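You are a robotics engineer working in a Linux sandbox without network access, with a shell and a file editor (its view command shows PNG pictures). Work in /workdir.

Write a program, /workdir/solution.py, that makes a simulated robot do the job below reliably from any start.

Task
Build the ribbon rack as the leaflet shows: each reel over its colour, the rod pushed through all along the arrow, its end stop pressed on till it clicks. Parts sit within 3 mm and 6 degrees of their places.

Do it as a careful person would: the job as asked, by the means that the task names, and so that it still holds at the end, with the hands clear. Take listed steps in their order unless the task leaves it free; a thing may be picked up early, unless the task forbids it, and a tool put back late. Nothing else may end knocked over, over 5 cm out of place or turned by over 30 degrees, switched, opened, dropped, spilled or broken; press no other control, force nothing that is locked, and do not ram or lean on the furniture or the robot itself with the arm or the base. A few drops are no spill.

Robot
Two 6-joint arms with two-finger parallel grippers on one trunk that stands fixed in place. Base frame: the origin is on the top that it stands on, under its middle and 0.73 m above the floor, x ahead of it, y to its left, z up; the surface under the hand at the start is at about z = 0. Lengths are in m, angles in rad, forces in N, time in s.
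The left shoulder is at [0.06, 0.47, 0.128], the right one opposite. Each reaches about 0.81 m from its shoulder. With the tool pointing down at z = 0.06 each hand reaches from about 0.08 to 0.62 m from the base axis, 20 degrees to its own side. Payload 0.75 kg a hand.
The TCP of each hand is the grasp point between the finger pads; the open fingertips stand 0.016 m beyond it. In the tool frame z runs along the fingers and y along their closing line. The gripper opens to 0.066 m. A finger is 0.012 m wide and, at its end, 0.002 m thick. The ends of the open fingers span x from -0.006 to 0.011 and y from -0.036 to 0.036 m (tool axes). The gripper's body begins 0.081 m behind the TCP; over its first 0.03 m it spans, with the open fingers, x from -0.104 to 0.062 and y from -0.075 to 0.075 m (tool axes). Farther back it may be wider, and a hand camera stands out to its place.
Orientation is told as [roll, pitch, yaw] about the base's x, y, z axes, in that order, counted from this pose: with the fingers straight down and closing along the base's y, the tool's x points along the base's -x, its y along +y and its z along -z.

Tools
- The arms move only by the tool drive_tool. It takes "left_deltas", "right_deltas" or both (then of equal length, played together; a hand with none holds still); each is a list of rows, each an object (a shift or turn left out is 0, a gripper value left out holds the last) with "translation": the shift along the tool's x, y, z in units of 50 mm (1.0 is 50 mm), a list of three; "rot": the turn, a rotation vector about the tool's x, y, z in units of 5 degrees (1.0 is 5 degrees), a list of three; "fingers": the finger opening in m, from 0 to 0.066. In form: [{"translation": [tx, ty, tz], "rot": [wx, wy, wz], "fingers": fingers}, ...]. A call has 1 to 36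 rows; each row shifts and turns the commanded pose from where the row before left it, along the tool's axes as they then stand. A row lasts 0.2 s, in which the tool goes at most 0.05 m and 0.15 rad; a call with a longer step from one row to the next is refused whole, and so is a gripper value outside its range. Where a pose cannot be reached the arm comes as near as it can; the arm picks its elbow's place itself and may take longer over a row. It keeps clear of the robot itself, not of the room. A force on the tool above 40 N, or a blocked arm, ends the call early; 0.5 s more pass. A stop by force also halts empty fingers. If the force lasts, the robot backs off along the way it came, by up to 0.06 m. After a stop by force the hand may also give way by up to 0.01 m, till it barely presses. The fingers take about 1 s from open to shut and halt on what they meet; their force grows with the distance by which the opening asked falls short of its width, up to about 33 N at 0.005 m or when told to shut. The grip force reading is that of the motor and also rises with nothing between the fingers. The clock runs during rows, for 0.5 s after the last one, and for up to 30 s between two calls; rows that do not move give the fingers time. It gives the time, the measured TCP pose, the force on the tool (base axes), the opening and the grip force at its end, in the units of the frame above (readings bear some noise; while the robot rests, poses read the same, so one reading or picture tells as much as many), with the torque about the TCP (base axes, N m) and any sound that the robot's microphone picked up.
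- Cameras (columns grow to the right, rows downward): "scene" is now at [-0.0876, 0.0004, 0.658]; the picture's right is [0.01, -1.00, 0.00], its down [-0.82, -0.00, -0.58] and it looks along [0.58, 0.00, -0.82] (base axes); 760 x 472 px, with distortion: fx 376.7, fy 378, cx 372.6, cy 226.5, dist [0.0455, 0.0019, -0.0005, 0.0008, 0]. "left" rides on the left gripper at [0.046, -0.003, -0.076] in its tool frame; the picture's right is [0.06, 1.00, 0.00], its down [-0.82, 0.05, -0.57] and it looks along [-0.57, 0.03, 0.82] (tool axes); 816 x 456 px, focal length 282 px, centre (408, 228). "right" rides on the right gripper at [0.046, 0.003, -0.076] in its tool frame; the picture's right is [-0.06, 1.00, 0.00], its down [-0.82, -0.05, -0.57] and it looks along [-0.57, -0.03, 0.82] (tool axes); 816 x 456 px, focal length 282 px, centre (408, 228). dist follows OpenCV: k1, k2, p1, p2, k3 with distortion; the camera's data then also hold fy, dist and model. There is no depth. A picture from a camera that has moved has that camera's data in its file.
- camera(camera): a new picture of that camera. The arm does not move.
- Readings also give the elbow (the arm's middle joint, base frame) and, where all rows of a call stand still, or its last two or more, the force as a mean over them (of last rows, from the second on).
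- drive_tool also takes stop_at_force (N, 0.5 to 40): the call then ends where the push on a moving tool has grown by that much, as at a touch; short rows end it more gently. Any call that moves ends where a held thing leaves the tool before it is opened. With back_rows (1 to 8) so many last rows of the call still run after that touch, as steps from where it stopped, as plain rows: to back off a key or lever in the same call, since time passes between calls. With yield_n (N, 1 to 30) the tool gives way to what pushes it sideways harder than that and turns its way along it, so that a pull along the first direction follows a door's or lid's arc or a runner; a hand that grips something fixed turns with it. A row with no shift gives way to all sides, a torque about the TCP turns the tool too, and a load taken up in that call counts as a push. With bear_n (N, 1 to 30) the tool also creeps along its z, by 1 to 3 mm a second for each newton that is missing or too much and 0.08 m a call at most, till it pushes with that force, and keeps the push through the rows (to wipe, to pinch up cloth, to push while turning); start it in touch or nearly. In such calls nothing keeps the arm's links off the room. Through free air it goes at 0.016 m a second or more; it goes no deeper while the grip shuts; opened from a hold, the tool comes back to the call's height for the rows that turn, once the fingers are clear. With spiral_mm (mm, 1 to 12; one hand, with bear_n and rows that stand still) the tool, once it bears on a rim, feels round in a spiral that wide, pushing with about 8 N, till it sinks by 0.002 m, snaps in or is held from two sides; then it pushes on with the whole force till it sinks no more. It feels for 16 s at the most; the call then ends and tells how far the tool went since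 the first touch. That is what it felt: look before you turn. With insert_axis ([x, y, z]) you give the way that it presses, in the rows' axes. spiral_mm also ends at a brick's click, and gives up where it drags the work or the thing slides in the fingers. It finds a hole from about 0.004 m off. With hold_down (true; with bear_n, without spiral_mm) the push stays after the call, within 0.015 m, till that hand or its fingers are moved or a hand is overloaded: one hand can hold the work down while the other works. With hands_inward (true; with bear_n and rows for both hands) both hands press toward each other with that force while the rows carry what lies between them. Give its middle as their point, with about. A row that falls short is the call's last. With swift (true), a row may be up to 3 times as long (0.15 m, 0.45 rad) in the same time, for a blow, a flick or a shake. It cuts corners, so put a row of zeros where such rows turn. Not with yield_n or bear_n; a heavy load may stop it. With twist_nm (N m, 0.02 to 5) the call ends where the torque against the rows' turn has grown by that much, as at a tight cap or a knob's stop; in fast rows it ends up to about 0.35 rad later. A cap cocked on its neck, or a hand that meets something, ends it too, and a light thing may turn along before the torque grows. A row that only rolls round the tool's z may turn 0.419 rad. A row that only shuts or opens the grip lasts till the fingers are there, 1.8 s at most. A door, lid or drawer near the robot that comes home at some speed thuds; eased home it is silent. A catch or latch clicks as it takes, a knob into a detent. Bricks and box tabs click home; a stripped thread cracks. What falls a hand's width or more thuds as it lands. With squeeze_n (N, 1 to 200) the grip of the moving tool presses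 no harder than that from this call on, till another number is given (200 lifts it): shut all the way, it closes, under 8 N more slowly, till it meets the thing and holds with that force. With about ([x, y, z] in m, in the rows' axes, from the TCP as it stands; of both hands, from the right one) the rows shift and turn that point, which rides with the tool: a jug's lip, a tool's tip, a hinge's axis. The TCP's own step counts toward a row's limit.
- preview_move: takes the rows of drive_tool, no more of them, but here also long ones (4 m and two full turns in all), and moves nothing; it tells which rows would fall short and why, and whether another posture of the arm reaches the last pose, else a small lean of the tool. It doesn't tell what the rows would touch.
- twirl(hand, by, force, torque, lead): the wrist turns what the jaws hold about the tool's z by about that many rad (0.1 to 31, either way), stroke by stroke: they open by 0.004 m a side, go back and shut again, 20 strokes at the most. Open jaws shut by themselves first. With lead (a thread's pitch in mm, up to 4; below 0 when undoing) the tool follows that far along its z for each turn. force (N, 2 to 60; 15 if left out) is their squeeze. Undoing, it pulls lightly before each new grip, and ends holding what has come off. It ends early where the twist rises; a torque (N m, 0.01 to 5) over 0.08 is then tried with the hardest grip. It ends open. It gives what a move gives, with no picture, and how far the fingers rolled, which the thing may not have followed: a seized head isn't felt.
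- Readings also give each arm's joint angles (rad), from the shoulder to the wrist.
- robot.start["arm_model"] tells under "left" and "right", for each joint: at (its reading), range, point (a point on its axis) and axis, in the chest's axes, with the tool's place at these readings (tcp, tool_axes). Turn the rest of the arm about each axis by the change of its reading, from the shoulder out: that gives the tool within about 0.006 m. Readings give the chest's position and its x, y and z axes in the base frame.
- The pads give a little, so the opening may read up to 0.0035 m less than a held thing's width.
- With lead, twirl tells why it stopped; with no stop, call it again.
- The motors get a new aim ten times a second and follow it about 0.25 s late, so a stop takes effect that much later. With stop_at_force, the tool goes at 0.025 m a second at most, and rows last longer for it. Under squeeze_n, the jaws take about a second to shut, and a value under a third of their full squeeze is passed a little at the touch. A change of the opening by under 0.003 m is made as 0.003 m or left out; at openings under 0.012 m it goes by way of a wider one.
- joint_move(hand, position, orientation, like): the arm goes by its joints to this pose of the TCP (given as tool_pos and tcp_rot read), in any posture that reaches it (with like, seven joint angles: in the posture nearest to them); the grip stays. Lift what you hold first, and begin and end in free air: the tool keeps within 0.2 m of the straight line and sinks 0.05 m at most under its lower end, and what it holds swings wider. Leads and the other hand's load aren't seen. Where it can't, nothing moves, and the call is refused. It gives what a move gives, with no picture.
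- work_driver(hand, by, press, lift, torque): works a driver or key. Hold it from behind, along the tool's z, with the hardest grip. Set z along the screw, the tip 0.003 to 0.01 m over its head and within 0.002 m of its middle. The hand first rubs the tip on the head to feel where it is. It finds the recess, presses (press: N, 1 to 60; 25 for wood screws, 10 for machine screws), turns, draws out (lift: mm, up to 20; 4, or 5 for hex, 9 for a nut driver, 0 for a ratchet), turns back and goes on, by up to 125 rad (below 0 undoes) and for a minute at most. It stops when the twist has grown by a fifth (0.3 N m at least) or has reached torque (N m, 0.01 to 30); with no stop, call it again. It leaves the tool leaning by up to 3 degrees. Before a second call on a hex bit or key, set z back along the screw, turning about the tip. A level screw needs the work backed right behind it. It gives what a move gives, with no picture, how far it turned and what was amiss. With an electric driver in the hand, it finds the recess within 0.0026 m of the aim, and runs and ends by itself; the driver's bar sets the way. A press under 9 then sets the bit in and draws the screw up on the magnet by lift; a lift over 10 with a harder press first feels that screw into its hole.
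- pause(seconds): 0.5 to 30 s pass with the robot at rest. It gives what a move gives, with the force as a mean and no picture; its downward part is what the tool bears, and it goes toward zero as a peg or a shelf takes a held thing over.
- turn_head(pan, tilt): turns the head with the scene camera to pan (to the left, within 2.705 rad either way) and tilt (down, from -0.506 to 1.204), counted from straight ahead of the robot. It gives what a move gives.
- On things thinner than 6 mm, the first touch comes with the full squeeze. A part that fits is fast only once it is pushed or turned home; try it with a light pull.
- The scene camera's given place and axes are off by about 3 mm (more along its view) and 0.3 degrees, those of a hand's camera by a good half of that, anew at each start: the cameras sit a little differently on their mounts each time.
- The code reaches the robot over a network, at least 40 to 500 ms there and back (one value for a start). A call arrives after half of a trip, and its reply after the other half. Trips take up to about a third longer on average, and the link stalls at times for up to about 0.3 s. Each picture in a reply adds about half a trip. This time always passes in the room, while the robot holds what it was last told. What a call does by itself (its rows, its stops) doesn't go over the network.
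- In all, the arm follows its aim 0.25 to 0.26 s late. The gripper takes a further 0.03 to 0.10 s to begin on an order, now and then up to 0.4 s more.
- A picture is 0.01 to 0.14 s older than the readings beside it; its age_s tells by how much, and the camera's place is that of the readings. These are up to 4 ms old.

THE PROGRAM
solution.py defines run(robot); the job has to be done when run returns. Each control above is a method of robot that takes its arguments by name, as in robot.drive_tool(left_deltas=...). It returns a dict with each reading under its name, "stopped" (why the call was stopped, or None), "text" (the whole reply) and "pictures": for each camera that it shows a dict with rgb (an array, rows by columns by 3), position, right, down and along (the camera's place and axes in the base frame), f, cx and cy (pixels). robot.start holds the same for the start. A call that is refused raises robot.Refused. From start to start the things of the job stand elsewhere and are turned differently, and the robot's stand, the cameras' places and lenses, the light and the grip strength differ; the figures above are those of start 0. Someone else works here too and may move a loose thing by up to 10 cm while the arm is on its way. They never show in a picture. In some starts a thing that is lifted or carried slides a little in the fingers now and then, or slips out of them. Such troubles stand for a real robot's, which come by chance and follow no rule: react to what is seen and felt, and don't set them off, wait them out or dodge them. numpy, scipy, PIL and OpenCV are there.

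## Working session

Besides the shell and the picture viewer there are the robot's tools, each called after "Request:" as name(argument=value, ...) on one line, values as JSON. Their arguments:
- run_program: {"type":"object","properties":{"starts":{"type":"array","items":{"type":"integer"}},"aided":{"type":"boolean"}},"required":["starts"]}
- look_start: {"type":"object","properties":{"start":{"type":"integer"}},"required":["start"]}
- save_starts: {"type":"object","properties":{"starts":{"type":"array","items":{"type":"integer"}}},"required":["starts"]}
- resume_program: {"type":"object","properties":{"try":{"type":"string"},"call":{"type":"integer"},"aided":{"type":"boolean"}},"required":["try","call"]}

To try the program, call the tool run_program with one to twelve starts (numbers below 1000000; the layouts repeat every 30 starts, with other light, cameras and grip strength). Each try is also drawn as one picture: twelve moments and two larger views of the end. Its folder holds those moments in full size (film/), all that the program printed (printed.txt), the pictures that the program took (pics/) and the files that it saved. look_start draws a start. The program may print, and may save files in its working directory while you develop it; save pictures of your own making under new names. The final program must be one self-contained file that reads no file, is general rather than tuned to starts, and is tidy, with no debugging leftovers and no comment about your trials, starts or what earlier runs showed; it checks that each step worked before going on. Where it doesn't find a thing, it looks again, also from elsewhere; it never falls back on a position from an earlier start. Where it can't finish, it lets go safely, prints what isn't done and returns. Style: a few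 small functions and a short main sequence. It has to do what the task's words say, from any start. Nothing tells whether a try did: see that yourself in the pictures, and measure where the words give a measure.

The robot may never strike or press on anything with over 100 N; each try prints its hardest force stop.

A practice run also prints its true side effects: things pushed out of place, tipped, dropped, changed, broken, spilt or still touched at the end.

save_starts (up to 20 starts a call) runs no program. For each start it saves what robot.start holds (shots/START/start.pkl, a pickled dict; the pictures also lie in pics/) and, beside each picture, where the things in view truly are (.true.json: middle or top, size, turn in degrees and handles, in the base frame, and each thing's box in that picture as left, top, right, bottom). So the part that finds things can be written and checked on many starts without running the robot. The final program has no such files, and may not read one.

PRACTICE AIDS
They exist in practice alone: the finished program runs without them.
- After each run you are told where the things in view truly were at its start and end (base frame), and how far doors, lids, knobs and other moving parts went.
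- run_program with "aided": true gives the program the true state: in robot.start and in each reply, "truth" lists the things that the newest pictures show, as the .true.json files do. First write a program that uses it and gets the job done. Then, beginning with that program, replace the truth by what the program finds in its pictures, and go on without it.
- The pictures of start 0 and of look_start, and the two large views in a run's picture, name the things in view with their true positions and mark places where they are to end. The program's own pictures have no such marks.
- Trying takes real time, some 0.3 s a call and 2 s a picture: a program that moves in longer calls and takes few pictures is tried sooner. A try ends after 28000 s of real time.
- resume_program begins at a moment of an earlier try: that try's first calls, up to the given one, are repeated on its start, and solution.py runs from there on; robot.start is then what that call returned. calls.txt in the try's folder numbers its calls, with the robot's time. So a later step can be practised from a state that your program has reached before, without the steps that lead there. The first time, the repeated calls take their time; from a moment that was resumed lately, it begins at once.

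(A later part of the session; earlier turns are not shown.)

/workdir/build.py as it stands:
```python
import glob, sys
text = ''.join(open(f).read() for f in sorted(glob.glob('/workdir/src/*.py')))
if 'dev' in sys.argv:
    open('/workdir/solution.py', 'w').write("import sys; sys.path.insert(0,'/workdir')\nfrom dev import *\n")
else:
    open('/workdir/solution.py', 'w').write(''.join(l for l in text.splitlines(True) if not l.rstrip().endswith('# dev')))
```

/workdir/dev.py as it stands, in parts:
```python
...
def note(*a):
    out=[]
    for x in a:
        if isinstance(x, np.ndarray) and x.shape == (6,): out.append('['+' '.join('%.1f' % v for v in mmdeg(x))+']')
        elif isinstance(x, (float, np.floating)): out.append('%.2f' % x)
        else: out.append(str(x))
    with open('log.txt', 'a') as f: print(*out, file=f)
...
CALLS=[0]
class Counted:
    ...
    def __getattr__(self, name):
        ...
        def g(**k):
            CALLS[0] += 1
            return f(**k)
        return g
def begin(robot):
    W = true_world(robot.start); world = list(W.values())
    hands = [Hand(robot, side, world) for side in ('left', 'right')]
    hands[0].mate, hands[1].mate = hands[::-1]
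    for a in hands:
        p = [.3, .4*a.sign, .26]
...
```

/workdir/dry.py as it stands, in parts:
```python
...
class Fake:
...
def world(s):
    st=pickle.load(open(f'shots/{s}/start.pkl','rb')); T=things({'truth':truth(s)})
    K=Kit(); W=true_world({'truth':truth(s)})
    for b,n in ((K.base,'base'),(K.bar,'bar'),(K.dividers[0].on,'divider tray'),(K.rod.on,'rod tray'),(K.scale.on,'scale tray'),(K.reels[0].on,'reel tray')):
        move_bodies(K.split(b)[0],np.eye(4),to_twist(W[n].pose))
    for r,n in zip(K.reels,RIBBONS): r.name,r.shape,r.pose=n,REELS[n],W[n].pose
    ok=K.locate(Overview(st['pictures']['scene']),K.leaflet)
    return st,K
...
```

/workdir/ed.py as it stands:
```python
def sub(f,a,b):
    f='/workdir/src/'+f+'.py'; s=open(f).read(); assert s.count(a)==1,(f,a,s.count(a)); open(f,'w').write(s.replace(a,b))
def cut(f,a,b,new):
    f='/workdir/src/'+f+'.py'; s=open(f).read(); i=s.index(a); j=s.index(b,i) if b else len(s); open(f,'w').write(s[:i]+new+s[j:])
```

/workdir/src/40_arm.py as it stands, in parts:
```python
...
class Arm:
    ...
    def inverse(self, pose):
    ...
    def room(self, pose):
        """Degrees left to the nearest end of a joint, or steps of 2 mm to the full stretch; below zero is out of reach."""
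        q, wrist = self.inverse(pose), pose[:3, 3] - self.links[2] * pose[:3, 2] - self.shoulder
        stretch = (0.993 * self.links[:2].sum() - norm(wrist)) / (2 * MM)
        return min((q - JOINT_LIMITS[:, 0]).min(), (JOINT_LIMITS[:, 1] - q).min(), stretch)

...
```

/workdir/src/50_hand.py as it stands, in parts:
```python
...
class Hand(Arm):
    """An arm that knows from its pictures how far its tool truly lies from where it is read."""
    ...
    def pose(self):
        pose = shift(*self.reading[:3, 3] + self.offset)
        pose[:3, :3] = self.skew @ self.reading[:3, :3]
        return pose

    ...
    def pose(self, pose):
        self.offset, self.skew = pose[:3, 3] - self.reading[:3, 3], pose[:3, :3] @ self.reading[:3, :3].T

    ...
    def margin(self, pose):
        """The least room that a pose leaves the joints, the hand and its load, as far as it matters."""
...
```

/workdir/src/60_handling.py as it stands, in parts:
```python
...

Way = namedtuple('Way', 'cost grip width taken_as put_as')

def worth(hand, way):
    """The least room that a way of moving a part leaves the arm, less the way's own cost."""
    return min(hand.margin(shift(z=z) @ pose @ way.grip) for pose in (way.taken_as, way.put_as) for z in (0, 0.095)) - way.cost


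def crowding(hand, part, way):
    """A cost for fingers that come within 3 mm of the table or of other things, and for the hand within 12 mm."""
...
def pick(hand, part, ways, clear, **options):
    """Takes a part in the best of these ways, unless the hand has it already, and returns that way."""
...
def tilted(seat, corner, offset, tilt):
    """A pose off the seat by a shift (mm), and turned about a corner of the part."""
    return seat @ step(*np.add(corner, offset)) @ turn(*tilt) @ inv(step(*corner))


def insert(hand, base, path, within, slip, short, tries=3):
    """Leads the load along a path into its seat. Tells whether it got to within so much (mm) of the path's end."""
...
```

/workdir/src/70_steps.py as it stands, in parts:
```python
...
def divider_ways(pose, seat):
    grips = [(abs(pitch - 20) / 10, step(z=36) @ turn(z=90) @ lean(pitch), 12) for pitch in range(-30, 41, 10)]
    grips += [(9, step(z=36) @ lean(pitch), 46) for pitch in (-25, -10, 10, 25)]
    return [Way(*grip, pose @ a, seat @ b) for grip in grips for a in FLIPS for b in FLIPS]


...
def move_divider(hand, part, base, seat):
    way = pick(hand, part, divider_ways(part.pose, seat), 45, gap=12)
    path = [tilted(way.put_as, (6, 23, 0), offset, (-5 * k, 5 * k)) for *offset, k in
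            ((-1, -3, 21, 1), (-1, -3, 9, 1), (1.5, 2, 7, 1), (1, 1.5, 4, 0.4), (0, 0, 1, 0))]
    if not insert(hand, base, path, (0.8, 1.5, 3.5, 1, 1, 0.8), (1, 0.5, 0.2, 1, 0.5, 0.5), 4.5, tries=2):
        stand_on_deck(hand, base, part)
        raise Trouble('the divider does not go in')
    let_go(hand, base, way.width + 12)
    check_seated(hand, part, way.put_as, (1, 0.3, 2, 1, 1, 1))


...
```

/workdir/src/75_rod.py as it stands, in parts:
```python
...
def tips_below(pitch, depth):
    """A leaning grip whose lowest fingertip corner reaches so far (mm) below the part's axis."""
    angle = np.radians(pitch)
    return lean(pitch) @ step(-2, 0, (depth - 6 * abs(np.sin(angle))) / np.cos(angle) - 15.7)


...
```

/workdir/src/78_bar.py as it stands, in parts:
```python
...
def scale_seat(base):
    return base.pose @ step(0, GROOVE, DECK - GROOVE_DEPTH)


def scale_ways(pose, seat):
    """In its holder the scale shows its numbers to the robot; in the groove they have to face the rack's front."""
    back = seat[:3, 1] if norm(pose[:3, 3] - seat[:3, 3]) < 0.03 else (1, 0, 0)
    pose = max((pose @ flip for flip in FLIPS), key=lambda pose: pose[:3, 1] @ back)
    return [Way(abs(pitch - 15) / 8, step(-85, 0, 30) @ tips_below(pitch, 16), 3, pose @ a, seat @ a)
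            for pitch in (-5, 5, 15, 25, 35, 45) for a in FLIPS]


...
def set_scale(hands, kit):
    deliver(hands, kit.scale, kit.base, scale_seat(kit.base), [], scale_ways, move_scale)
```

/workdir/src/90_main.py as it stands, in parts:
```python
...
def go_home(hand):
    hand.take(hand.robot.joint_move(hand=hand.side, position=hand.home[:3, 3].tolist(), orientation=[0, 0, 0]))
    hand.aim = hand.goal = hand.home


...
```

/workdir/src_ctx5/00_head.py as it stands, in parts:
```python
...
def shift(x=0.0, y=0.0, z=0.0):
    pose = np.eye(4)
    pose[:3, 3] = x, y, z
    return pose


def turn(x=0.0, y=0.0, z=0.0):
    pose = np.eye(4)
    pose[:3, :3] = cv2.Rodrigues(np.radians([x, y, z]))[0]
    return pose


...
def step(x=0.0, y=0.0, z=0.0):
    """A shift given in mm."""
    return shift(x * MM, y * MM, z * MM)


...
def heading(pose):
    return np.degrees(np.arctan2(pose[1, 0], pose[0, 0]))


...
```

```bash
cd /workdir && cat > t33.py <<'E'
from dry import *
import traceback
s=int(sys.argv[1])
st,K=world(s)
R=Fake(st); hands=[Hand(R,side,K) for side in ('left','right')]; hands[0].mate,hands[1].mate=hands[::-1]; R.hands={h.side:h for h in hands}
for h in hands: go_home(h)
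print('base',K.base.pose[:2,3],heading(K.base.pose),'scale',K.scale.pose[:2,3],heading(K.scale.pose))
seat=scale_seat(K.base)
for h in hands:
  for w in scale_ways(K.scale.pose,seat):
    print(h.side,round(worth(h,w),1),round(crowding(h,K.scale,w),1),w.cost,h.inverse(w.taken_as@w.grip).round(),h.inverse(w.put_as@w.grip).round(),round(h.room(w.put_as@w.grip)))
try: set_scale(hands,K)
except Trouble: traceback.print_exc()
E
python3 t33.py 14
```

```text
base [ 0.277 -0.065] 105.00000000000001 scale [ 0.106 -0.058] -107.99999999999997
left -42.3 2.4 2.5 [-82.  41.  75.   2.  69.  25.] [ -64.   80.    0.   -1.   95. -170.] -29
left -13.6 2.4 2.5 [ -88.   72.   16.   -2.   87. -160.] [-62.  50.  57.   1.  78.  13.] 28
left -57.5 3.0 1.25 [-80.  35.  84.  -3.  57.  30.] [ -65.   81.    0.    1.  104. -170.] -46
left -27.9 3.0 1.25 [ -89.   80.    0.    2.  104. -160.] [-61.  43.  69.  -1.  63.  15.] 35
left -71.9 3.0 0.0 [-78.  31.  92. -11.  45.  37.] [ -65.   82.    0.    3.  113. -170.] -62
left -41.5 3.0 0.0 [ -90.   81.    0.    5.  113. -160.] [-60.  38.  79.  -5.  49.  18.] 37
left -87.4 3.0 1.25 [-75.  28. 100. -24.  34.  51.] [ -66.   83.    0.    5.  122. -169.] -77
left -56.3 3.0 1.25 [ -90.   83.    0.    9.  121. -160.] [-59.  33.  89. -12.  34.  25.] 22
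left -101.1 3.0 2.5 [-72.  26. 106. -49.  26.  77.] [ -66.   84.    0.    7.  130. -169.] -91
left -69.4 3.0 2.5 [ -91.   84.    0.   12.  129. -158.] [-57.  31.  97. -30.  21.  43.] 9
left -112.7 3.0 3.75 [-70.  27. 112. -84.  26. 112.] [ -67.   86.    0.    9.  138. -167.] -103
left -80.5 3.0 3.75 [ -92.   86.    0.   17.  136. -156.] [-56.  30. 104. -81.  13.  94.] 1
right -4.7 2.4 2.5 [  82.   42.   72.   -1.   61. -169.] [ 52.  37.  80.  -4.  66. -52.] 41
right 9.3 2.4 2.5 [ 86.  21. 106.   1.  58.  13.] [ 63.  54.  49.   4.  73. 137.] 24
right -1.1 3.0 1.25 [  81.   49.   60.    1.   76. -171.] [ 48.  33.  85.   5.  59. -60.] 45
right -1.9 3.0 1.25 [ 87.  16. 113.  -2.  46.  17.] [ 65.  61.  35.  -3.  87. 141.] 12
right -0.4 3.0 0.0 [  81.   57.   47.    2.   92. -171.] [ 44.  31.  90.  17.  52. -71.] 40
right -12.5 3.0 0.0 [ 89.  11. 120.  -8.  34.  23.] [ 67.  74.  11.  -9. 106. 141.] -1
right -10.5 3.0 1.25 [  80.   67.   29.    4.  109. -171.] [ 40.  30.  95.  31.  49. -85.] 37
right -24.6 3.0 1.25 [ 91.   8. 128. -22.  22.  38.] [ 69.  81.   0. -16. 118. 139.] -13
right -19.3 3.0 2.5 [  80.   83.    0.    6.  131. -170.] [  36.   30.   99.   46.   48. -100.] 36
right -35.3 3.0 2.5 [ 94.   7. 134. -64.  14.  82.] [ 71.  83.   0. -23. 125. 137.] -24
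right -28.7 3.0 3.75 [  80.   86.    0.    8.  139. -169.] [  32.   32.  102.   61.   50. -116.] 38
right -44.3 3.0 3.75 [  97.    8.  140. -120.   20.  140.] [ 72.  85.   0. -30. 130. 135.] -33Traceback (most recent call last):
  File "/workdir/t33.py", line 12, in <module>
    try: set_scale(hands,K)
         ~~~~~~~~~^^^^^^^^^
  File "/workdir/src/78_bar.py", line 55, in set_scale
    deliver(hands, kit.scale, kit.base, scale_seat(kit.base), [], scale_ways, move_scale)
    ~~~~~~~^^^^^^^^^^^^^^^^^^^^^^^^^^^^^^^^^^^^^^^^^^^^^^^^^^^^^^^^^^^^^^^^^^^^^^^^^^^^^^
  File "/workdir/src/60_handling.py", line 167, in deliver
    move(hand, part, base, goal)
    ~~~~^^^^^^^^^^^^^^^^^^^^^^^^
  File "/workdir/src/78_bar.py", line 44, in move_scale
    if not insert(hand, base, path, (2, 0.6, 2, 1, 0.6, 0.3), (1.5, 0.3, 1.5, 0.5, 3, 0.5), 8):
           ~~~~~~^^^^^^^^^^^^^^^^^^^^^^^^^^^^^^^^^^^^^^^^^^^^^^^^^^^^^^^^^^^^^^^^^^^^^^^^^^^^^
  File "/workdir/src/60_handling.py", line 111, in insert
    hand.fly(hand.carrying(step(z=25) @ path[0]))
    ~~~~~~~~^^^^^^^^^^^^^^^^^^^^^^^^^^^^^^^^^^^^^
  File "/workdir/src/50_hand.py", line 86, in fly
    self.move(first, *max(flights, key=lambda entry: entry[0])[1], goal, pace=0.03)
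    ~~~~~~~~~^^^^^^^^^^^^^^^^^^^^^^^^^^^^^^^^^^^^^^^^^^^^^^^^^^^^^^^^^^^^^^^^^^^^^^
  File "/workdir/src/50_hand.py", line 63, in move
    self.follow(self.joint_path([self.reading] + [self.as_read(goal) for goal in goals], pace))
                ~~~~~~~~~~~~~~~^^^^^^^^^^^^^^^^^^^^^^^^^^^^^^^^^^^^^^^^^^^^^^^^^^^^^^^^^^^^^^^
  File "/workdir/src/40_arm.py", line 109, in joint_path
    raise Trouble(f'the {self.side} arm cannot reach {goal[:3, 3].round(3)}')
dev.Trouble: the right arm cannot reach [0.308 0.027 0.136]
```

```bash
cd /workdir && python3 - <<'E'
from ed import *
sub('60_handling', "Way = namedtuple('Way', 'cost grip width taken_as put_as')", "Way = namedtuple('Way', 'cost grip width taken_as put_as tilt', defaults=[(0, 0)])")
sub('60_handling', "    return min(hand.margin(shift(z=z) @ pose @ way.grip) for pose in (way.taken_as, way.put_as) for z in (0, 0.095)) - way.cost",
"""    poses = [way.taken_as, way.put_as] + [way.put_as @ turn(*way.tilt)] * any(way.tilt)
    return min(hand.margin(shift(z=z) @ pose @ way.grip) for pose in poses for z in (0, 0.095)) - way.cost""")
sub('70_steps', "    return [Way(*grip, pose @ a, seat @ b) for grip in grips", "    return [Way(*grip, pose @ a, seat @ b, (-5, 5)) for grip in grips")
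sub('70_steps', "offset, (-5 * k, 5 * k)) for", "offset, np.multiply(way.tilt, k)) for")
cut('78_bar', "    return [Way(abs(pitch - 15) / 8, step(-85, 0, 30)", "    if not insert(hand, base, path, (2, 0.6, 2, 1, 0.6, 0.3)", '''    return [Way(abs(pitch - 15) / 8 + (x + 85) / 12, step(x, 0, 30) @ tips_below(pitch, 16), 3, pose @ a, seat @ a, (10 * a[1, 1], -4))
            for x in (-85, -50) for pitch in range(-5, 46, 10) for a in FLIPS]


def move_scale(hand, scale, base, seat):
    way = pick(hand, scale, scale_ways(scale.pose, seat), 25, gap=14)
    away = np.sign(way.tilt[0])
    path = [tilted(way.put_as, (-101.6, -1.45 * away, 0), (x, y * away, GROOVE_DEPTH + z), np.multiply(way.tilt, k))
            for x, y, z, *k in ((4, -0.5, 6, 1, 1), (4, -0.5, -3, 1, 1), (-2, 0, -6, 0.2, 1), (-1.5, 0, -8, 0, 0.25), (0, 0, -11, 0, 0))]
''')
E
(python3 dry.py 0 1 2 3 4 5 6 7 8 9 10 11 12 13 14 > dry_a.txt 2>&1 & python3 dry.py 15 16 17 18 19 20 21 22 23 24 25 26 27 28 29 > dry_b.txt 2>&1; wait); cut -c1-330 dry_a.txt dry_b.txt | sed 's/leaf.*rows//'
```

```text
0  2657 |  | fly 1 13s
1  3188 |  | fly 0 20s
2  2801 |  | fly 0 19s
3  3057 | end:free=11() | fly 1 20s
4  3460 |  | fly 0 20s
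5  2637 | div:body=12(l green reel lean30 z42) | fly 1 17s
6  3234 |  | fly 1 18s
7  3275 |  | fly 1 19s
8  3506 |  | fly 0 19s
9  3212 |  | fly 0 15s
10  2494 |  | fly 0 14s
11  3327 |  | fly 1 19s
12  3789 | threa:room=3(r q[49, 17, 69, 10, 120, 68] z263),body=11(r scale lean47 z37),mate=40() | fly 0 20s
13  3400 | div:self=1() | fly 1 18s
14  4240 | threa:mate=34() scale:room=0(r q[81, 49, 60, 1, 76, -171] z34),self=0() | fly 1 20s
15  3223 | threa:mate=26() pushi:mate=23() | fly 0 22s
16  3406 |  | fly 0 22s
17  3428 |  | fly 1 24s
18  3594 |  | fly 1 20s
19  3358 |  | fly 1 18s
20  2944 |  | fly 1 15s
21  3444 |  | fly 0 18s
22  3496 |  | fly 1 19s
23  2821 |  | fly 0 18s
24  3160 |  | fly 1 19s
25  3353 |  | fly 1 15s
26  3477 |  | fly 0 16s
27  3214 | div:body=10(l red reel lean30 z42) | fly 1 21s
28  3450 |  | fly 0 19s
29  3258 | div:body=11(l green reel lean30 z55) threa:self=2() | fly 0 15s
```

```bash
cd /workdir && python3 - <<'E'
s=open('dev.py').read()
s=s.replace("""            CALLS[0] += 1
            return f(**k)
""","""            CALLS[0] += 1
            r = f(**k)
            if r.get('truth'):
                with open('truths.jsonl', 'a') as o: print(json.dumps([CALLS[0], k.get('camera'), r['time'], r['truth']], default=str), file=o)
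            if r.get('heard'): note('   HEARD', CALLS[0], r['heard'])
            if r.get('stopped'): note('   STOPPED', CALLS[0], r['stopped'])
            return r
""")
open('dev.py','w').write(s)
E
python3 build.py dev; cat solution.py
```

```text
import sys; sys.path.insert(0,'/workdir')
from dev import *
```

Request:
run_program(starts=[64,65,66,69,72,74,75,81], aided=true)

```text
start 64: the program crashed; ended at 2 s after 2 calls; force stops 0; side effects: none; picture: runs/045_start64/film.png
truly, at the start (base frame, m): rack base middle [0.398, -0.056, 0.021], turned -75.0 degrees; divider middle [0.241, 0.324, 0.037], turned -113.0 degrees; divider middle [0.224, 0.284, 0.037], turned -113.0 degrees; divider middle [0.206, 0.244, 0.037], turned -113.0 degrees; divider middle [0.189, 0.203, 0.037], turned -113.0 degrees; divider middle [0.171, 0.163, 0.037], turned -113.0 degrees; divider middle [0.154, 0.122, 0.037], turned -113.0 degrees; red ribbon reel middle [0.438, 0.229, 0.034], turned 1.0 degrees; yellow ribbon reel middle [0.435, 0.394, 0.034], turned 1.0 degrees; green ribbon reel middle [0.438, 0.174, 0.034], turned 1.0 degrees; blue ribbon reel middle [0.437, 0.284, 0.034], turned 1.0 degrees; purple ribbon reel middle [0.436, 0.339, 0.034], turned 1.0 degrees; reel rod middle [0.231, -0.362, 0.025], turned -15.0 degrees; guide bar middle [0.505, -0.412, 0.005], turned -98.0 degrees; brass inch scale middle [0.223, -0.114, 0.019], turned -66.0 degrees; black end stop middle [0.28, -0.373, 0.016], turned 165.0 degrees
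truly, at the end (base frame, m): rack base middle [0.398, -0.056, 0.021], turned -75.0 degrees; divider middle [0.241, 0.324, 0.037], turned -113.0 degrees; divider middle [0.224, 0.284, 0.037], turned -113.0 degrees; divider middle [0.206, 0.244, 0.037], turned -113.0 degrees; divider middle [0.189, 0.203, 0.037], turned -113.0 degrees; divider middle [0.171, 0.163, 0.037], turned -113.0 degrees; divider middle [0.154, 0.122, 0.037], turned -113.0 degrees; red ribbon reel middle [0.438, 0.229, 0.034], turned 1.0 degrees; yellow ribbon reel middle [0.435, 0.394, 0.034], turned 1.0 degrees; green ribbon reel middle [0.438, 0.174, 0.034], turned 1.0 degrees; blue ribbon reel middle [0.437, 0.284, 0.034], turned 1.0 degrees; purple ribbon reel middle [0.436, 0.339, 0.034], turned 1.0 degrees; reel rod middle [0.231, -0.362, 0.025], turned -15.0 degrees; guide bar middle [0.505, -0.412, 0.005], turned -98.0 degrees; brass inch scale middle [0.223, -0.114, 0.019], turned -66.0 degrees; black end stop middle [0.28, -0.373, 0.016], turned 165.0 degrees
Traceback (most recent call last):
  File "/workdir/src/90_main.py", line 102, in run
    hands = get_ready(robot, kit)
  File "/workdir/src/90_main.py", line 33, in get_ready
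    hand.calibrate()
    ~~~~~~~~~~~~~~^^
  File "/workdir/src/50_hand.py", line 135, in calibrate
    view = self.picture()
  File "/workdir/src/50_hand.py", line 117, in picture
    view = View(self.robot.camera(camera=self.side)['pictures'][self.side])
                ~~~~~~~~~~~~~~~~~^^^^^^^^^^^^^^^^^^
  File "/workdir/dev.py", line 79, in g
    with open('truths.jsonl', 'a') as o: print(json.dumps([CALLS[0], k.get('camera'), r['time'], r['truth']], default=str), file=o)
                                                                                      ~^^^^^^^^
KeyError: 'time'

start 65: the program crashed; ended at 2 s after 2 calls; force stops 0; side effects: none; picture: runs/045_start65/film.png
truly, at the start (base frame, m): rack base middle [0.393, -0.003, 0.021], turned -114.0 degrees; divider middle [0.263, 0.4, 0.037], turned -114.0 degrees; divider middle [0.245, 0.36, 0.037], turned -114.0 degrees; divider middle [0.227, 0.32, 0.037], turned -114.0 degrees; divider middle [0.209, 0.28, 0.037], turned -114.0 degrees; divider middle [0.191, 0.24, 0.037], turned -114.0 degrees; divider middle [0.173, 0.199, 0.037], turned -114.0 degrees; red ribbon reel middle [0.383, 0.286, 0.034], turned -18.0 degrees; yellow ribbon reel middle [0.434, 0.443, 0.034], turned -18.0 degrees; green ribbon reel middle [0.366, 0.234, 0.034], turned -18.0 degrees; blue ribbon reel middle [0.4, 0.339, 0.034], turned -18.0 degrees; purple ribbon reel middle [0.417, 0.391, 0.034], turned -18.0 degrees; reel rod middle [0.174, -0.29, 0.025], turned 5.0 degrees; guide bar middle [0.408, -0.372, 0.005], turned -95.0 degrees; brass inch scale middle [0.208, -0.027, 0.019], turned -86.0 degrees; black end stop middle [0.225, -0.285, 0.016], turned -175.0 degrees
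truly, at the end (base frame, m): rack base middle [0.393, -0.003, 0.021], turned -114.0 degrees; divider middle [0.263, 0.4, 0.037], turned -114.0 degrees; divider middle [0.245, 0.36, 0.037], turned -114.0 degrees; divider middle [0.227, 0.32, 0.037], turned -114.0 degrees; divider middle [0.209, 0.28, 0.037], turned -114.0 degrees; divider middle [0.191, 0.24, 0.037], turned -114.0 degrees; divider middle [0.173, 0.199, 0.037], turned -114.0 degrees; red ribbon reel middle [0.383, 0.286, 0.034], turned -18.0 degrees; yellow ribbon reel middle [0.434, 0.443, 0.034], turned -18.0 degrees; green ribbon reel middle [0.366, 0.234, 0.034], turned -18.0 degrees; blue ribbon reel middle [0.4, 0.339, 0.034], turned -18.0 degrees; purple ribbon reel middle [0.417, 0.391, 0.034], turned -18.0 degrees; reel rod middle [0.174, -0.29, 0.025], turned 5.0 degrees; guide bar middle [0.408, -0.372, 0.005], turned -95.0 degrees; brass inch scale middle [0.208, -0.027, 0.019], turned -86.0 degrees; black end stop middle [0.225, -0.285, 0.016], turned -175.0 degrees
Traceback (most recent call last):
  File "/workdir/src/90_main.py", line 102, in run
    hands = get_ready(robot, kit)
  File "/workdir/src/90_main.py", line 33, in get_ready
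    hand.calibrate()
    ~~~~~~~~~~~~~~^^
  File "/workdir/src/50_hand.py", line 135, in calibrate
    view = self.picture()
  File "/workdir/src/50_hand.py", line 117, in picture
    view = View(self.robot.camera(camera=self.side)['pictures'][self.side])
                ~~~~~~~~~~~~~~~~~^^^^^^^^^^^^^^^^^^
  File "/workdir/dev.py", line 79, in g
    with open('truths.jsonl', 'a') as o: print(json.dumps([CALLS[0], k.get('camera'), r['time'], r['truth']], default=str), file=o)
                                                                                      ~^^^^^^^^
KeyError: 'time'

start 66: the program crashed; ended at 2 s after 2 calls; force stops 0; side effects: none; picture: runs/045_start66/film.png
truly, at the start (base frame, m): rack base middle [0.344, -0.059, 0.021], turned -97.0 degrees; divider middle [0.212, 0.34, 0.037], turned -120.0 degrees; divider middle [0.19, 0.302, 0.037], turned -120.0 degrees; divider middle [0.168, 0.264, 0.037], turned -120.0 degrees; divider middle [0.146, 0.226, 0.037], turned -120.0 degrees; divider middle [0.124, 0.188, 0.037], turned -120.0 degrees; divider middle [0.102, 0.15, 0.037], turned -120.0 degrees; red ribbon reel middle [0.342, 0.229, 0.034], turned -4.0 degrees; yellow ribbon reel middle [0.353, 0.394, 0.034], turned -4.0 degrees; green ribbon reel middle [0.338, 0.174, 0.034], turned -4.0 degrees; blue ribbon reel middle [0.346, 0.284, 0.034], turned -4.0 degrees; purple ribbon reel middle [0.349, 0.339, 0.034], turned -4.0 degrees; reel rod middle [0.216, -0.407, 0.025], turned 2.0 degrees; guide bar middle [0.522, -0.377, 0.005], turned -160.0 degrees; brass inch scale middle [0.199, -0.089, 0.019], turned -114.0 degrees; black end stop middle [0.267, -0.403, 0.016], turned -178.0 degrees
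truly, at the end (base frame, m): rack base middle [0.344, -0.059, 0.021], turned -97.0 degrees; divider middle [0.212, 0.34, 0.037], turned -120.0 degrees; divider middle [0.19, 0.302, 0.037], turned -120.0 degrees; divider middle [0.168, 0.264, 0.037], turned -120.0 degrees; divider middle [0.146, 0.226, 0.037], turned -120.0 degrees; divider middle [0.124, 0.188, 0.037], turned -120.0 degrees; divider middle [0.102, 0.15, 0.037], turned -120.0 degrees; red ribbon reel middle [0.342, 0.229, 0.034], turned -4.0 degrees; yellow ribbon reel middle [0.353, 0.394, 0.034], turned -4.0 degrees; green ribbon reel middle [0.338, 0.174, 0.034], turned -4.0 degrees; blue ribbon reel middle [0.346, 0.284, 0.034], turned -4.0 degrees; purple ribbon reel middle [0.349, 0.339, 0.034], turned -4.0 degrees; reel rod middle [0.216, -0.407, 0.025], turned 2.0 degrees; guide bar middle [0.522, -0.377, 0.005], turned -160.0 degrees; brass inch scale middle [0.199, -0.089, 0.019], turned -114.0 degrees; black end stop middle [0.267, -0.403, 0.016], turned -178.0 degrees
Traceback (most recent call last):
  File "/workdir/src/90_main.py", line 102, in run
    hands = get_ready(robot, kit)
  File "/workdir/src/90_main.py", line 33, in get_ready
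    hand.calibrate()
    ~~~~~~~~~~~~~~^^
  File "/workdir/src/50_hand.py", line 135, in calibrate
    view = self.picture()
  File "/workdir/src/50_hand.py", line 117, in picture
    view = View(self.robot.camera(camera=self.side)['pictures'][self.side])
                ~~~~~~~~~~~~~~~~~^^^^^^^^^^^^^^^^^^
  File "/workdir/dev.py", line 79, in g
    with open('truths.jsonl', 'a') as o: print(json.dumps([CALLS[0], k.get('camera'), r['time'], r['truth']], default=str), file=o)
                                                                                      ~^^^^^^^^
KeyError: 'time'

start 69: the program crashed; ended at 3 s after 2 calls; force stops 0; side effects: none; picture: runs/045_start69/film.png
truly, at the start (base frame, m): rack base middle [0.389, -0.055, 0.021], turned -102.0 degrees; divider middle [0.277, 0.397, 0.037], turned -91.0 degrees; divider middle [0.276, 0.353, 0.037], turned -91.0 degrees; divider middle [0.276, 0.309, 0.037], turned -91.0 degrees; divider middle [0.275, 0.265, 0.037], turned -91.0 degrees; divider middle [0.274, 0.221, 0.037], turned -91.0 degrees; divider middle [0.273, 0.177, 0.037], turned -91.0 degrees; red ribbon reel middle [0.431, 0.228, 0.034], turned -8.0 degrees; yellow ribbon reel middle [0.455, 0.391, 0.034], turned -8.0 degrees; green ribbon reel middle [0.424, 0.174, 0.034], turned -8.0 degrees; blue ribbon reel middle [0.439, 0.282, 0.034], turned -8.0 degrees; purple ribbon reel middle [0.447, 0.337, 0.034], turned -8.0 degrees; reel rod middle [0.207, -0.383, 0.025], turned 0.0 degrees; guide bar middle [0.483, -0.43, 0.005], turned -98.0 degrees; brass inch scale middle [0.24, -0.108, 0.019], turned -75.0 degrees; black end stop middle [0.258, -0.381, 0.016], turned -180.0 degrees
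truly, at the end (base frame, m): rack base middle [0.389, -0.055, 0.021], turned -102.0 degrees; divider middle [0.277, 0.397, 0.037], turned -91.0 degrees; divider middle [0.276, 0.353, 0.037], turned -91.0 degrees; divider middle [0.276, 0.309, 0.037], turned -91.0 degrees; divider middle [0.275, 0.265, 0.037], turned -91.0 degrees; divider middle [0.274, 0.221, 0.037], turned -91.0 degrees; divider middle [0.273, 0.177, 0.037], turned -91.0 degrees; red ribbon reel middle [0.431, 0.228, 0.034], turned -8.0 degrees; yellow ribbon reel middle [0.455, 0.391, 0.034], turned -8.0 degrees; green ribbon reel middle [0.424, 0.174, 0.034], turned -8.0 degrees; blue ribbon reel middle [0.439, 0.282, 0.034], turned -8.0 degrees; purple ribbon reel middle [0.447, 0.337, 0.034], turned -8.0 degrees; reel rod middle [0.207, -0.383, 0.025], turned 0.0 degrees; guide bar middle [0.483, -0.43, 0.005], turned -98.0 degrees; brass inch scale middle [0.24, -0.108, 0.019], turned -75.0 degrees; black end stop middle [0.258, -0.381, 0.016], turned -180.0 degrees
Traceback (most recent call last):
  File "/workdir/src/90_main.py", line 102, in run
    hands = get_ready(robot, kit)
  File "/workdir/src/90_main.py", line 33, in get_ready
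    hand.calibrate()
    ~~~~~~~~~~~~~~^^
  File "/workdir/src/50_hand.py", line 135, in calibrate
    view = self.picture()
  File "/workdir/src/50_hand.py", line 117, in picture
    view = View(self.robot.camera(camera=self.side)['pictures'][self.side])
                ~~~~~~~~~~~~~~~~~^^^^^^^^^^^^^^^^^^
  File "/workdir/dev.py", line 79, in g
    with open('truths.jsonl', 'a') as o: print(json.dumps([CALLS[0], k.get('camera'), r['time'], r['truth']], default=str), file=o)
                                                                                      ~^^^^^^^^
KeyError: 'time'

start 72: the program crashed; ended at 3 s after 2 calls; force stops 0; side effects: none; picture: runs/045_start72/film.png
truly, at the start (base frame, m): rack base middle [0.38, -0.042, 0.021], turned 101.0 degrees; divider middle [0.16, 0.346, 0.037], turned -72.0 degrees; divider middle [0.174, 0.304, 0.037], turned -72.0 degrees; divider middle [0.188, 0.262, 0.037], turned -72.0 degrees; divider middle [0.201, 0.22, 0.037], turned -72.0 degrees; divider middle [0.215, 0.179, 0.037], turned -72.0 degrees; divider middle [0.229, 0.137, 0.037], turned -72.0 degrees; red ribbon reel middle [0.428, 0.253, 0.034], turned 13.0 degrees; yellow ribbon reel middle [0.39, 0.414, 0.034], turned 13.0 degrees; green ribbon reel middle [0.44, 0.199, 0.034], turned 13.0 degrees; blue ribbon reel middle [0.415, 0.306, 0.034], turned 13.0 degrees; purple ribbon reel middle [0.403, 0.36, 0.034], turned 13.0 degrees; reel rod middle [0.188, -0.351, 0.025], turned -2.0 degrees; guide bar middle [0.384, -0.376, 0.005], turned 99.0 degrees; brass inch scale middle [0.222, -0.102, 0.019], turned -93.0 degrees; black end stop middle [0.24, -0.352, 0.016], turned 178.0 degrees
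truly, at the end (base frame, m): rack base middle [0.38, -0.042, 0.021], turned 101.0 degrees; divider middle [0.16, 0.346, 0.037], turned -72.0 degrees; divider middle [0.174, 0.304, 0.037], turned -72.0 degrees; divider middle [0.188, 0.262, 0.037], turned -72.0 degrees; divider middle [0.201, 0.22, 0.037], turned -72.0 degrees; divider middle [0.215, 0.179, 0.037], turned -72.0 degrees; divider middle [0.229, 0.137, 0.037], turned -72.0 degrees; red ribbon reel middle [0.428, 0.253, 0.034], turned 13.0 degrees; yellow ribbon reel middle [0.39, 0.414, 0.034], turned 13.0 degrees; green ribbon reel middle [0.44, 0.199, 0.034], turned 13.0 degrees; blue ribbon reel middle [0.415, 0.306, 0.034], turned 13.0 degrees; purple ribbon reel middle [0.403, 0.36, 0.034], turned 13.0 degrees; reel rod middle [0.188, -0.351, 0.025], turned -2.0 degrees; guide bar middle [0.384, -0.376, 0.005], turned 99.0 degrees; brass inch scale middle [0.222, -0.102, 0.019], turned -93.0 degrees; black end stop middle [0.24, -0.352, 0.016], turned 178.0 degrees
Traceback (most recent call last):
  File "/workdir/src/90_main.py", line 102, in run
    hands = get_ready(robot, kit)
  File "/workdir/src/90_main.py", line 33, in get_ready
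    hand.calibrate()
    ~~~~~~~~~~~~~~^^
  File "/workdir/src/50_hand.py", line 135, in calibrate
    view = self.picture()
  File "/workdir/src/50_hand.py", line 117, in picture
    view = View(self.robot.camera(camera=self.side)['pictures'][self.side])
                ~~~~~~~~~~~~~~~~~^^^^^^^^^^^^^^^^^^
  File "/workdir/dev.py", line 79, in g
    with open('truths.jsonl', 'a') as o: print(json.dumps([CALLS[0], k.get('camera'), r['time'], r['truth']], default=str), file=o)
                                                                                      ~^^^^^^^^
KeyError: 'time'

start 74: the program crashed; ended at 3 s after 2 calls; force stops 0; side effects: none; picture: runs/045_start74/film.png
truly, at the start (base frame, m): rack base middle [0.277, -0.065, 0.021], turned 105.0 degrees; divider middle [0.092, 0.309, 0.037], turned -93.0 degrees; divider middle [0.089, 0.265, 0.037], turned -93.0 degrees; divider middle [0.087, 0.221, 0.037], turned -93.0 degrees; divider middle [0.085, 0.177, 0.037], turned -93.0 degrees; divider middle [0.082, 0.133, 0.037], turned -93.0 degrees; divider middle [0.08, 0.089, 0.037], turned -93.0 degrees; red ribbon reel middle [0.324, 0.235, 0.034], turned -9.0 degrees; yellow ribbon reel middle [0.349, 0.398, 0.034], turned -9.0 degrees; green ribbon reel middle [0.316, 0.181, 0.034], turned -9.0 degrees; blue ribbon reel middle [0.332, 0.29, 0.034], turned -9.0 degrees; purple ribbon reel middle [0.341, 0.344, 0.034], turned -9.0 degrees; reel rod middle [0.187, -0.406, 0.025], turned 8.0 degrees; guide bar middle [0.371, -0.366, 0.005], turned -80.0 degrees; brass inch scale middle [0.106, -0.058, 0.019], turned -108.0 degrees; black end stop middle [0.238, -0.397, 0.016], turned -172.0 degrees
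truly, at the end (base frame, m): rack base middle [0.277, -0.065, 0.021], turned 105.0 degrees; divider middle [0.092, 0.309, 0.037], turned -93.0 degrees; divider middle [0.089, 0.265, 0.037], turned -93.0 degrees; divider middle [0.087, 0.221, 0.037], turned -93.0 degrees; divider middle [0.085, 0.177, 0.037], turned -93.0 degrees; divider middle [0.082, 0.133, 0.037], turned -93.0 degrees; divider middle [0.08, 0.089, 0.037], turned -93.0 degrees; red ribbon reel middle [0.324, 0.235, 0.034], turned -9.0 degrees; yellow ribbon reel middle [0.349, 0.398, 0.034], turned -9.0 degrees; green ribbon reel middle [0.316, 0.181, 0.034], turned -9.0 degrees; blue ribbon reel middle [0.332, 0.29, 0.034], turned -9.0 degrees; purple ribbon reel middle [0.341, 0.344, 0.034], turned -9.0 degrees; reel rod middle [0.187, -0.406, 0.025], turned 8.0 degrees; guide bar middle [0.371, -0.366, 0.005], turned -80.0 degrees; brass inch scale middle [0.106, -0.058, 0.019], turned -108.0 degrees; black end stop middle [0.238, -0.397, 0.016], turned -172.0 degrees
Traceback (most recent call last):
  File "/workdir/src/90_main.py", line 102, in run
    hands = get_ready(robot, kit)
  File "/workdir/src/90_main.py", line 33, in get_ready
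    hand.calibrate()
    ~~~~~~~~~~~~~~^^
  File "/workdir/src/50_hand.py", line 135, in calibrate
    view = self.picture()
  File "/workdir/src/50_hand.py", line 117, in picture
    view = View(self.robot.camera(camera=self.side)['pictures'][self.side])
                ~~~~~~~~~~~~~~~~~^^^^^^^^^^^^^^^^^^
  File "/workdir/dev.py", line 79, in g
    with open('truths.jsonl', 'a') as o: print(json.dumps([CALLS[0], k.get('camera'), r['time'], r['truth']], default=str), file=o)
                                                                                      ~^^^^^^^^
KeyError: 'time'

start 75: the program crashed; ended at 2 s after 2 calls; force stops 0; side effects: none; picture: runs/045_start75/film.png
truly, at the start (base frame, m): rack base middle [0.33, -0.013, 0.021], turned -69.0 degrees; divider middle [0.219, 0.43, 0.037], turned -105.0 degrees; divider middle [0.208, 0.387, 0.037], turned -105.0 degrees; divider middle [0.197, 0.345, 0.037], turned -105.0 degrees; divider middle [0.185, 0.302, 0.037], turned -105.0 degrees; divider middle [0.174, 0.26, 0.037], turned -105.0 degrees; divider middle [0.162, 0.217, 0.037], turned -105.0 degrees; red ribbon reel middle [0.352, 0.254, 0.034], turned -13.0 degrees; yellow ribbon reel middle [0.39, 0.415, 0.034], turned -13.0 degrees; green ribbon reel middle [0.34, 0.201, 0.034], turned -13.0 degrees; blue ribbon reel middle [0.365, 0.308, 0.034], turned -13.0 degrees; purple ribbon reel middle [0.377, 0.361, 0.034], turned -13.0 degrees; reel rod middle [0.214, -0.336, 0.025], turned 24.0 degrees; guide bar middle [0.361, -0.317, 0.005], turned -95.0 degrees; brass inch scale middle [0.17, 0.013, 0.019], turned -69.0 degrees; black end stop middle [0.26, -0.314, 0.016], turned -156.0 degrees
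truly, at the end (base frame, m): rack base middle [0.33, -0.013, 0.021], turned -69.0 degrees; divider middle [0.219, 0.43, 0.037], turned -105.0 degrees; divider middle [0.208, 0.387, 0.037], turned -105.0 degrees; divider middle [0.197, 0.345, 0.037], turned -105.0 degrees; divider middle [0.185, 0.302, 0.037], turned -105.0 degrees; divider middle [0.174, 0.26, 0.037], turned -105.0 degrees; divider middle [0.162, 0.217, 0.037], turned -105.0 degrees; red ribbon reel middle [0.352, 0.254, 0.034], turned -13.0 degrees; yellow ribbon reel middle [0.39, 0.415, 0.034], turned -13.0 degrees; green ribbon reel middle [0.34, 0.201, 0.034], turned -13.0 degrees; blue ribbon reel middle [0.365, 0.308, 0.034], turned -13.0 degrees; purple ribbon reel middle [0.377, 0.361, 0.034], turned -13.0 degrees; reel rod middle [0.214, -0.336, 0.025], turned 24.0 degrees; guide bar middle [0.361, -0.317, 0.005], turned -95.0 degrees; brass inch scale middle [0.17, 0.013, 0.019], turned -69.0 degrees; black end stop middle [0.26, -0.314, 0.016], turned -156.0 degrees
Traceback (most recent call last):
  File "/workdir/src/90_main.py", line 102, in run
    hands = get_ready(robot, kit)
  File "/workdir/src/90_main.py", line 33, in get_ready
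    hand.calibrate()
    ~~~~~~~~~~~~~~^^
  File "/workdir/src/50_hand.py", line 135, in calibrate
    view = self.picture()
  File "/workdir/src/50_hand.py", line 117, in picture
    view = View(self.robot.camera(camera=self.side)['pictures'][self.side])
                ~~~~~~~~~~~~~~~~~^^^^^^^^^^^^^^^^^^
  File "/workdir/dev.py", line 79, in g
    with open('truths.jsonl', 'a') as o: print(json.dumps([CALLS[0], k.get('camera'), r['time'], r['truth']], default=str), file=o)
                                                                                      ~^^^^^^^^
KeyError: 'time'

start 81: the program crashed; ended at 2 s after 2 calls; force stops 0; side effects: none; picture: runs/045_start81/film.png
truly, at the start (base frame, m): rack base middle [0.342, -0.054, 0.021], turned -90.0 degrees; divider middle [0.218, 0.364, 0.037], turned -70.0 degrees; divider middle [0.234, 0.323, 0.037], turned -70.0 degrees; divider middle [0.249, 0.282, 0.037], turned -70.0 degrees; divider middle [0.264, 0.24, 0.037], turned -70.0 degrees; divider middle [0.28, 0.199, 0.037], turned -70.0 degrees; divider middle [0.295, 0.158, 0.037], turned -70.0 degrees; red ribbon reel middle [0.467, 0.238, 0.034], turned -14.0 degrees; yellow ribbon reel middle [0.507, 0.398, 0.034], turned -14.0 degrees; green ribbon reel middle [0.453, 0.185, 0.034], turned -14.0 degrees; blue ribbon reel middle [0.48, 0.291, 0.034], turned -14.0 degrees; purple ribbon reel middle [0.493, 0.345, 0.034], turned -14.0 degrees; reel rod middle [0.238, -0.393, 0.025], turned 17.0 degrees; guide bar middle [0.042, -0.217, 0.005], turned -97.0 degrees; brass inch scale middle [0.227, -0.09, 0.019], turned -98.0 degrees; black end stop middle [0.287, -0.377, 0.016], turned -163.0 degrees
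truly, at the end (base frame, m): rack base middle [0.342, -0.054, 0.021], turned -90.0 degrees; divider middle [0.218, 0.364, 0.037], turned -70.0 degrees; divider middle [0.234, 0.323, 0.037], turned -70.0 degrees; divider middle [0.249, 0.282, 0.037], turned -70.0 degrees; divider middle [0.264, 0.24, 0.037], turned -70.0 degrees; divider middle [0.28, 0.199, 0.037], turned -70.0 degrees; divider middle [0.295, 0.158, 0.037], turned -70.0 degrees; red ribbon reel middle [0.467, 0.238, 0.034], turned -14.0 degrees; yellow ribbon reel middle [0.507, 0.398, 0.034], turned -14.0 degrees; green ribbon reel middle [0.453, 0.185, 0.034], turned -14.0 degrees; blue ribbon reel middle [0.48, 0.291, 0.034], turned -14.0 degrees; purple ribbon reel middle [0.493, 0.345, 0.034], turned -14.0 degrees; reel rod middle [0.238, -0.393, 0.025], turned 17.0 degrees; guide bar middle [0.042, -0.217, 0.005], turned -97.0 degrees; brass inch scale middle [0.227, -0.09, 0.019], turned -98.0 degrees; black end stop middle [0.287, -0.377, 0.016], turned -163.0 degrees
Traceback (most recent call last):
  File "/workdir/src/90_main.py", line 102, in run
    hands = get_ready(robot, kit)
  File "/workdir/src/90_main.py", line 33, in get_ready
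    hand.calibrate()
    ~~~~~~~~~~~~~~^^
  File "/workdir/src/50_hand.py", line 135, in calibrate
    view = self.picture()
  File "/workdir/src/50_hand.py", line 117, in picture
    view = View(self.robot.camera(camera=self.side)['pictures'][self.side])
                ~~~~~~~~~~~~~~~~~^^^^^^^^^^^^^^^^^^
  File "/workdir/dev.py", line 79, in g
    with open('truths.jsonl', 'a') as o: print(json.dumps([CALLS[0], k.get('camera'), r['time'], r['truth']], default=str), file=o)
                                                                                      ~^^^^^^^^
KeyError: 'time'
```

```bash
cd /workdir && sed -i "s/r\['time'\], r\['truth'\]/r.get('time'), r['truth']/" dev.py && python3 - <<'E'
from dev import *
import os; os.chdir('/tmp')
class R:
    start={}; Refused=Exception
    def camera(self,camera): return {'truth':[{'name':'a','centre':[1,2,3]}],'pictures':{}}
print(Counted(R()).camera(camera='left')); print(open('/tmp/truths.jsonl').read())
E
```

```text
{'truth': [{'name': 'a', 'centre': [1, 2, 3]}], 'pictures': {}}
[1, "left", null, [{"name": "a", "centre": [1, 2, 3]}]]
```

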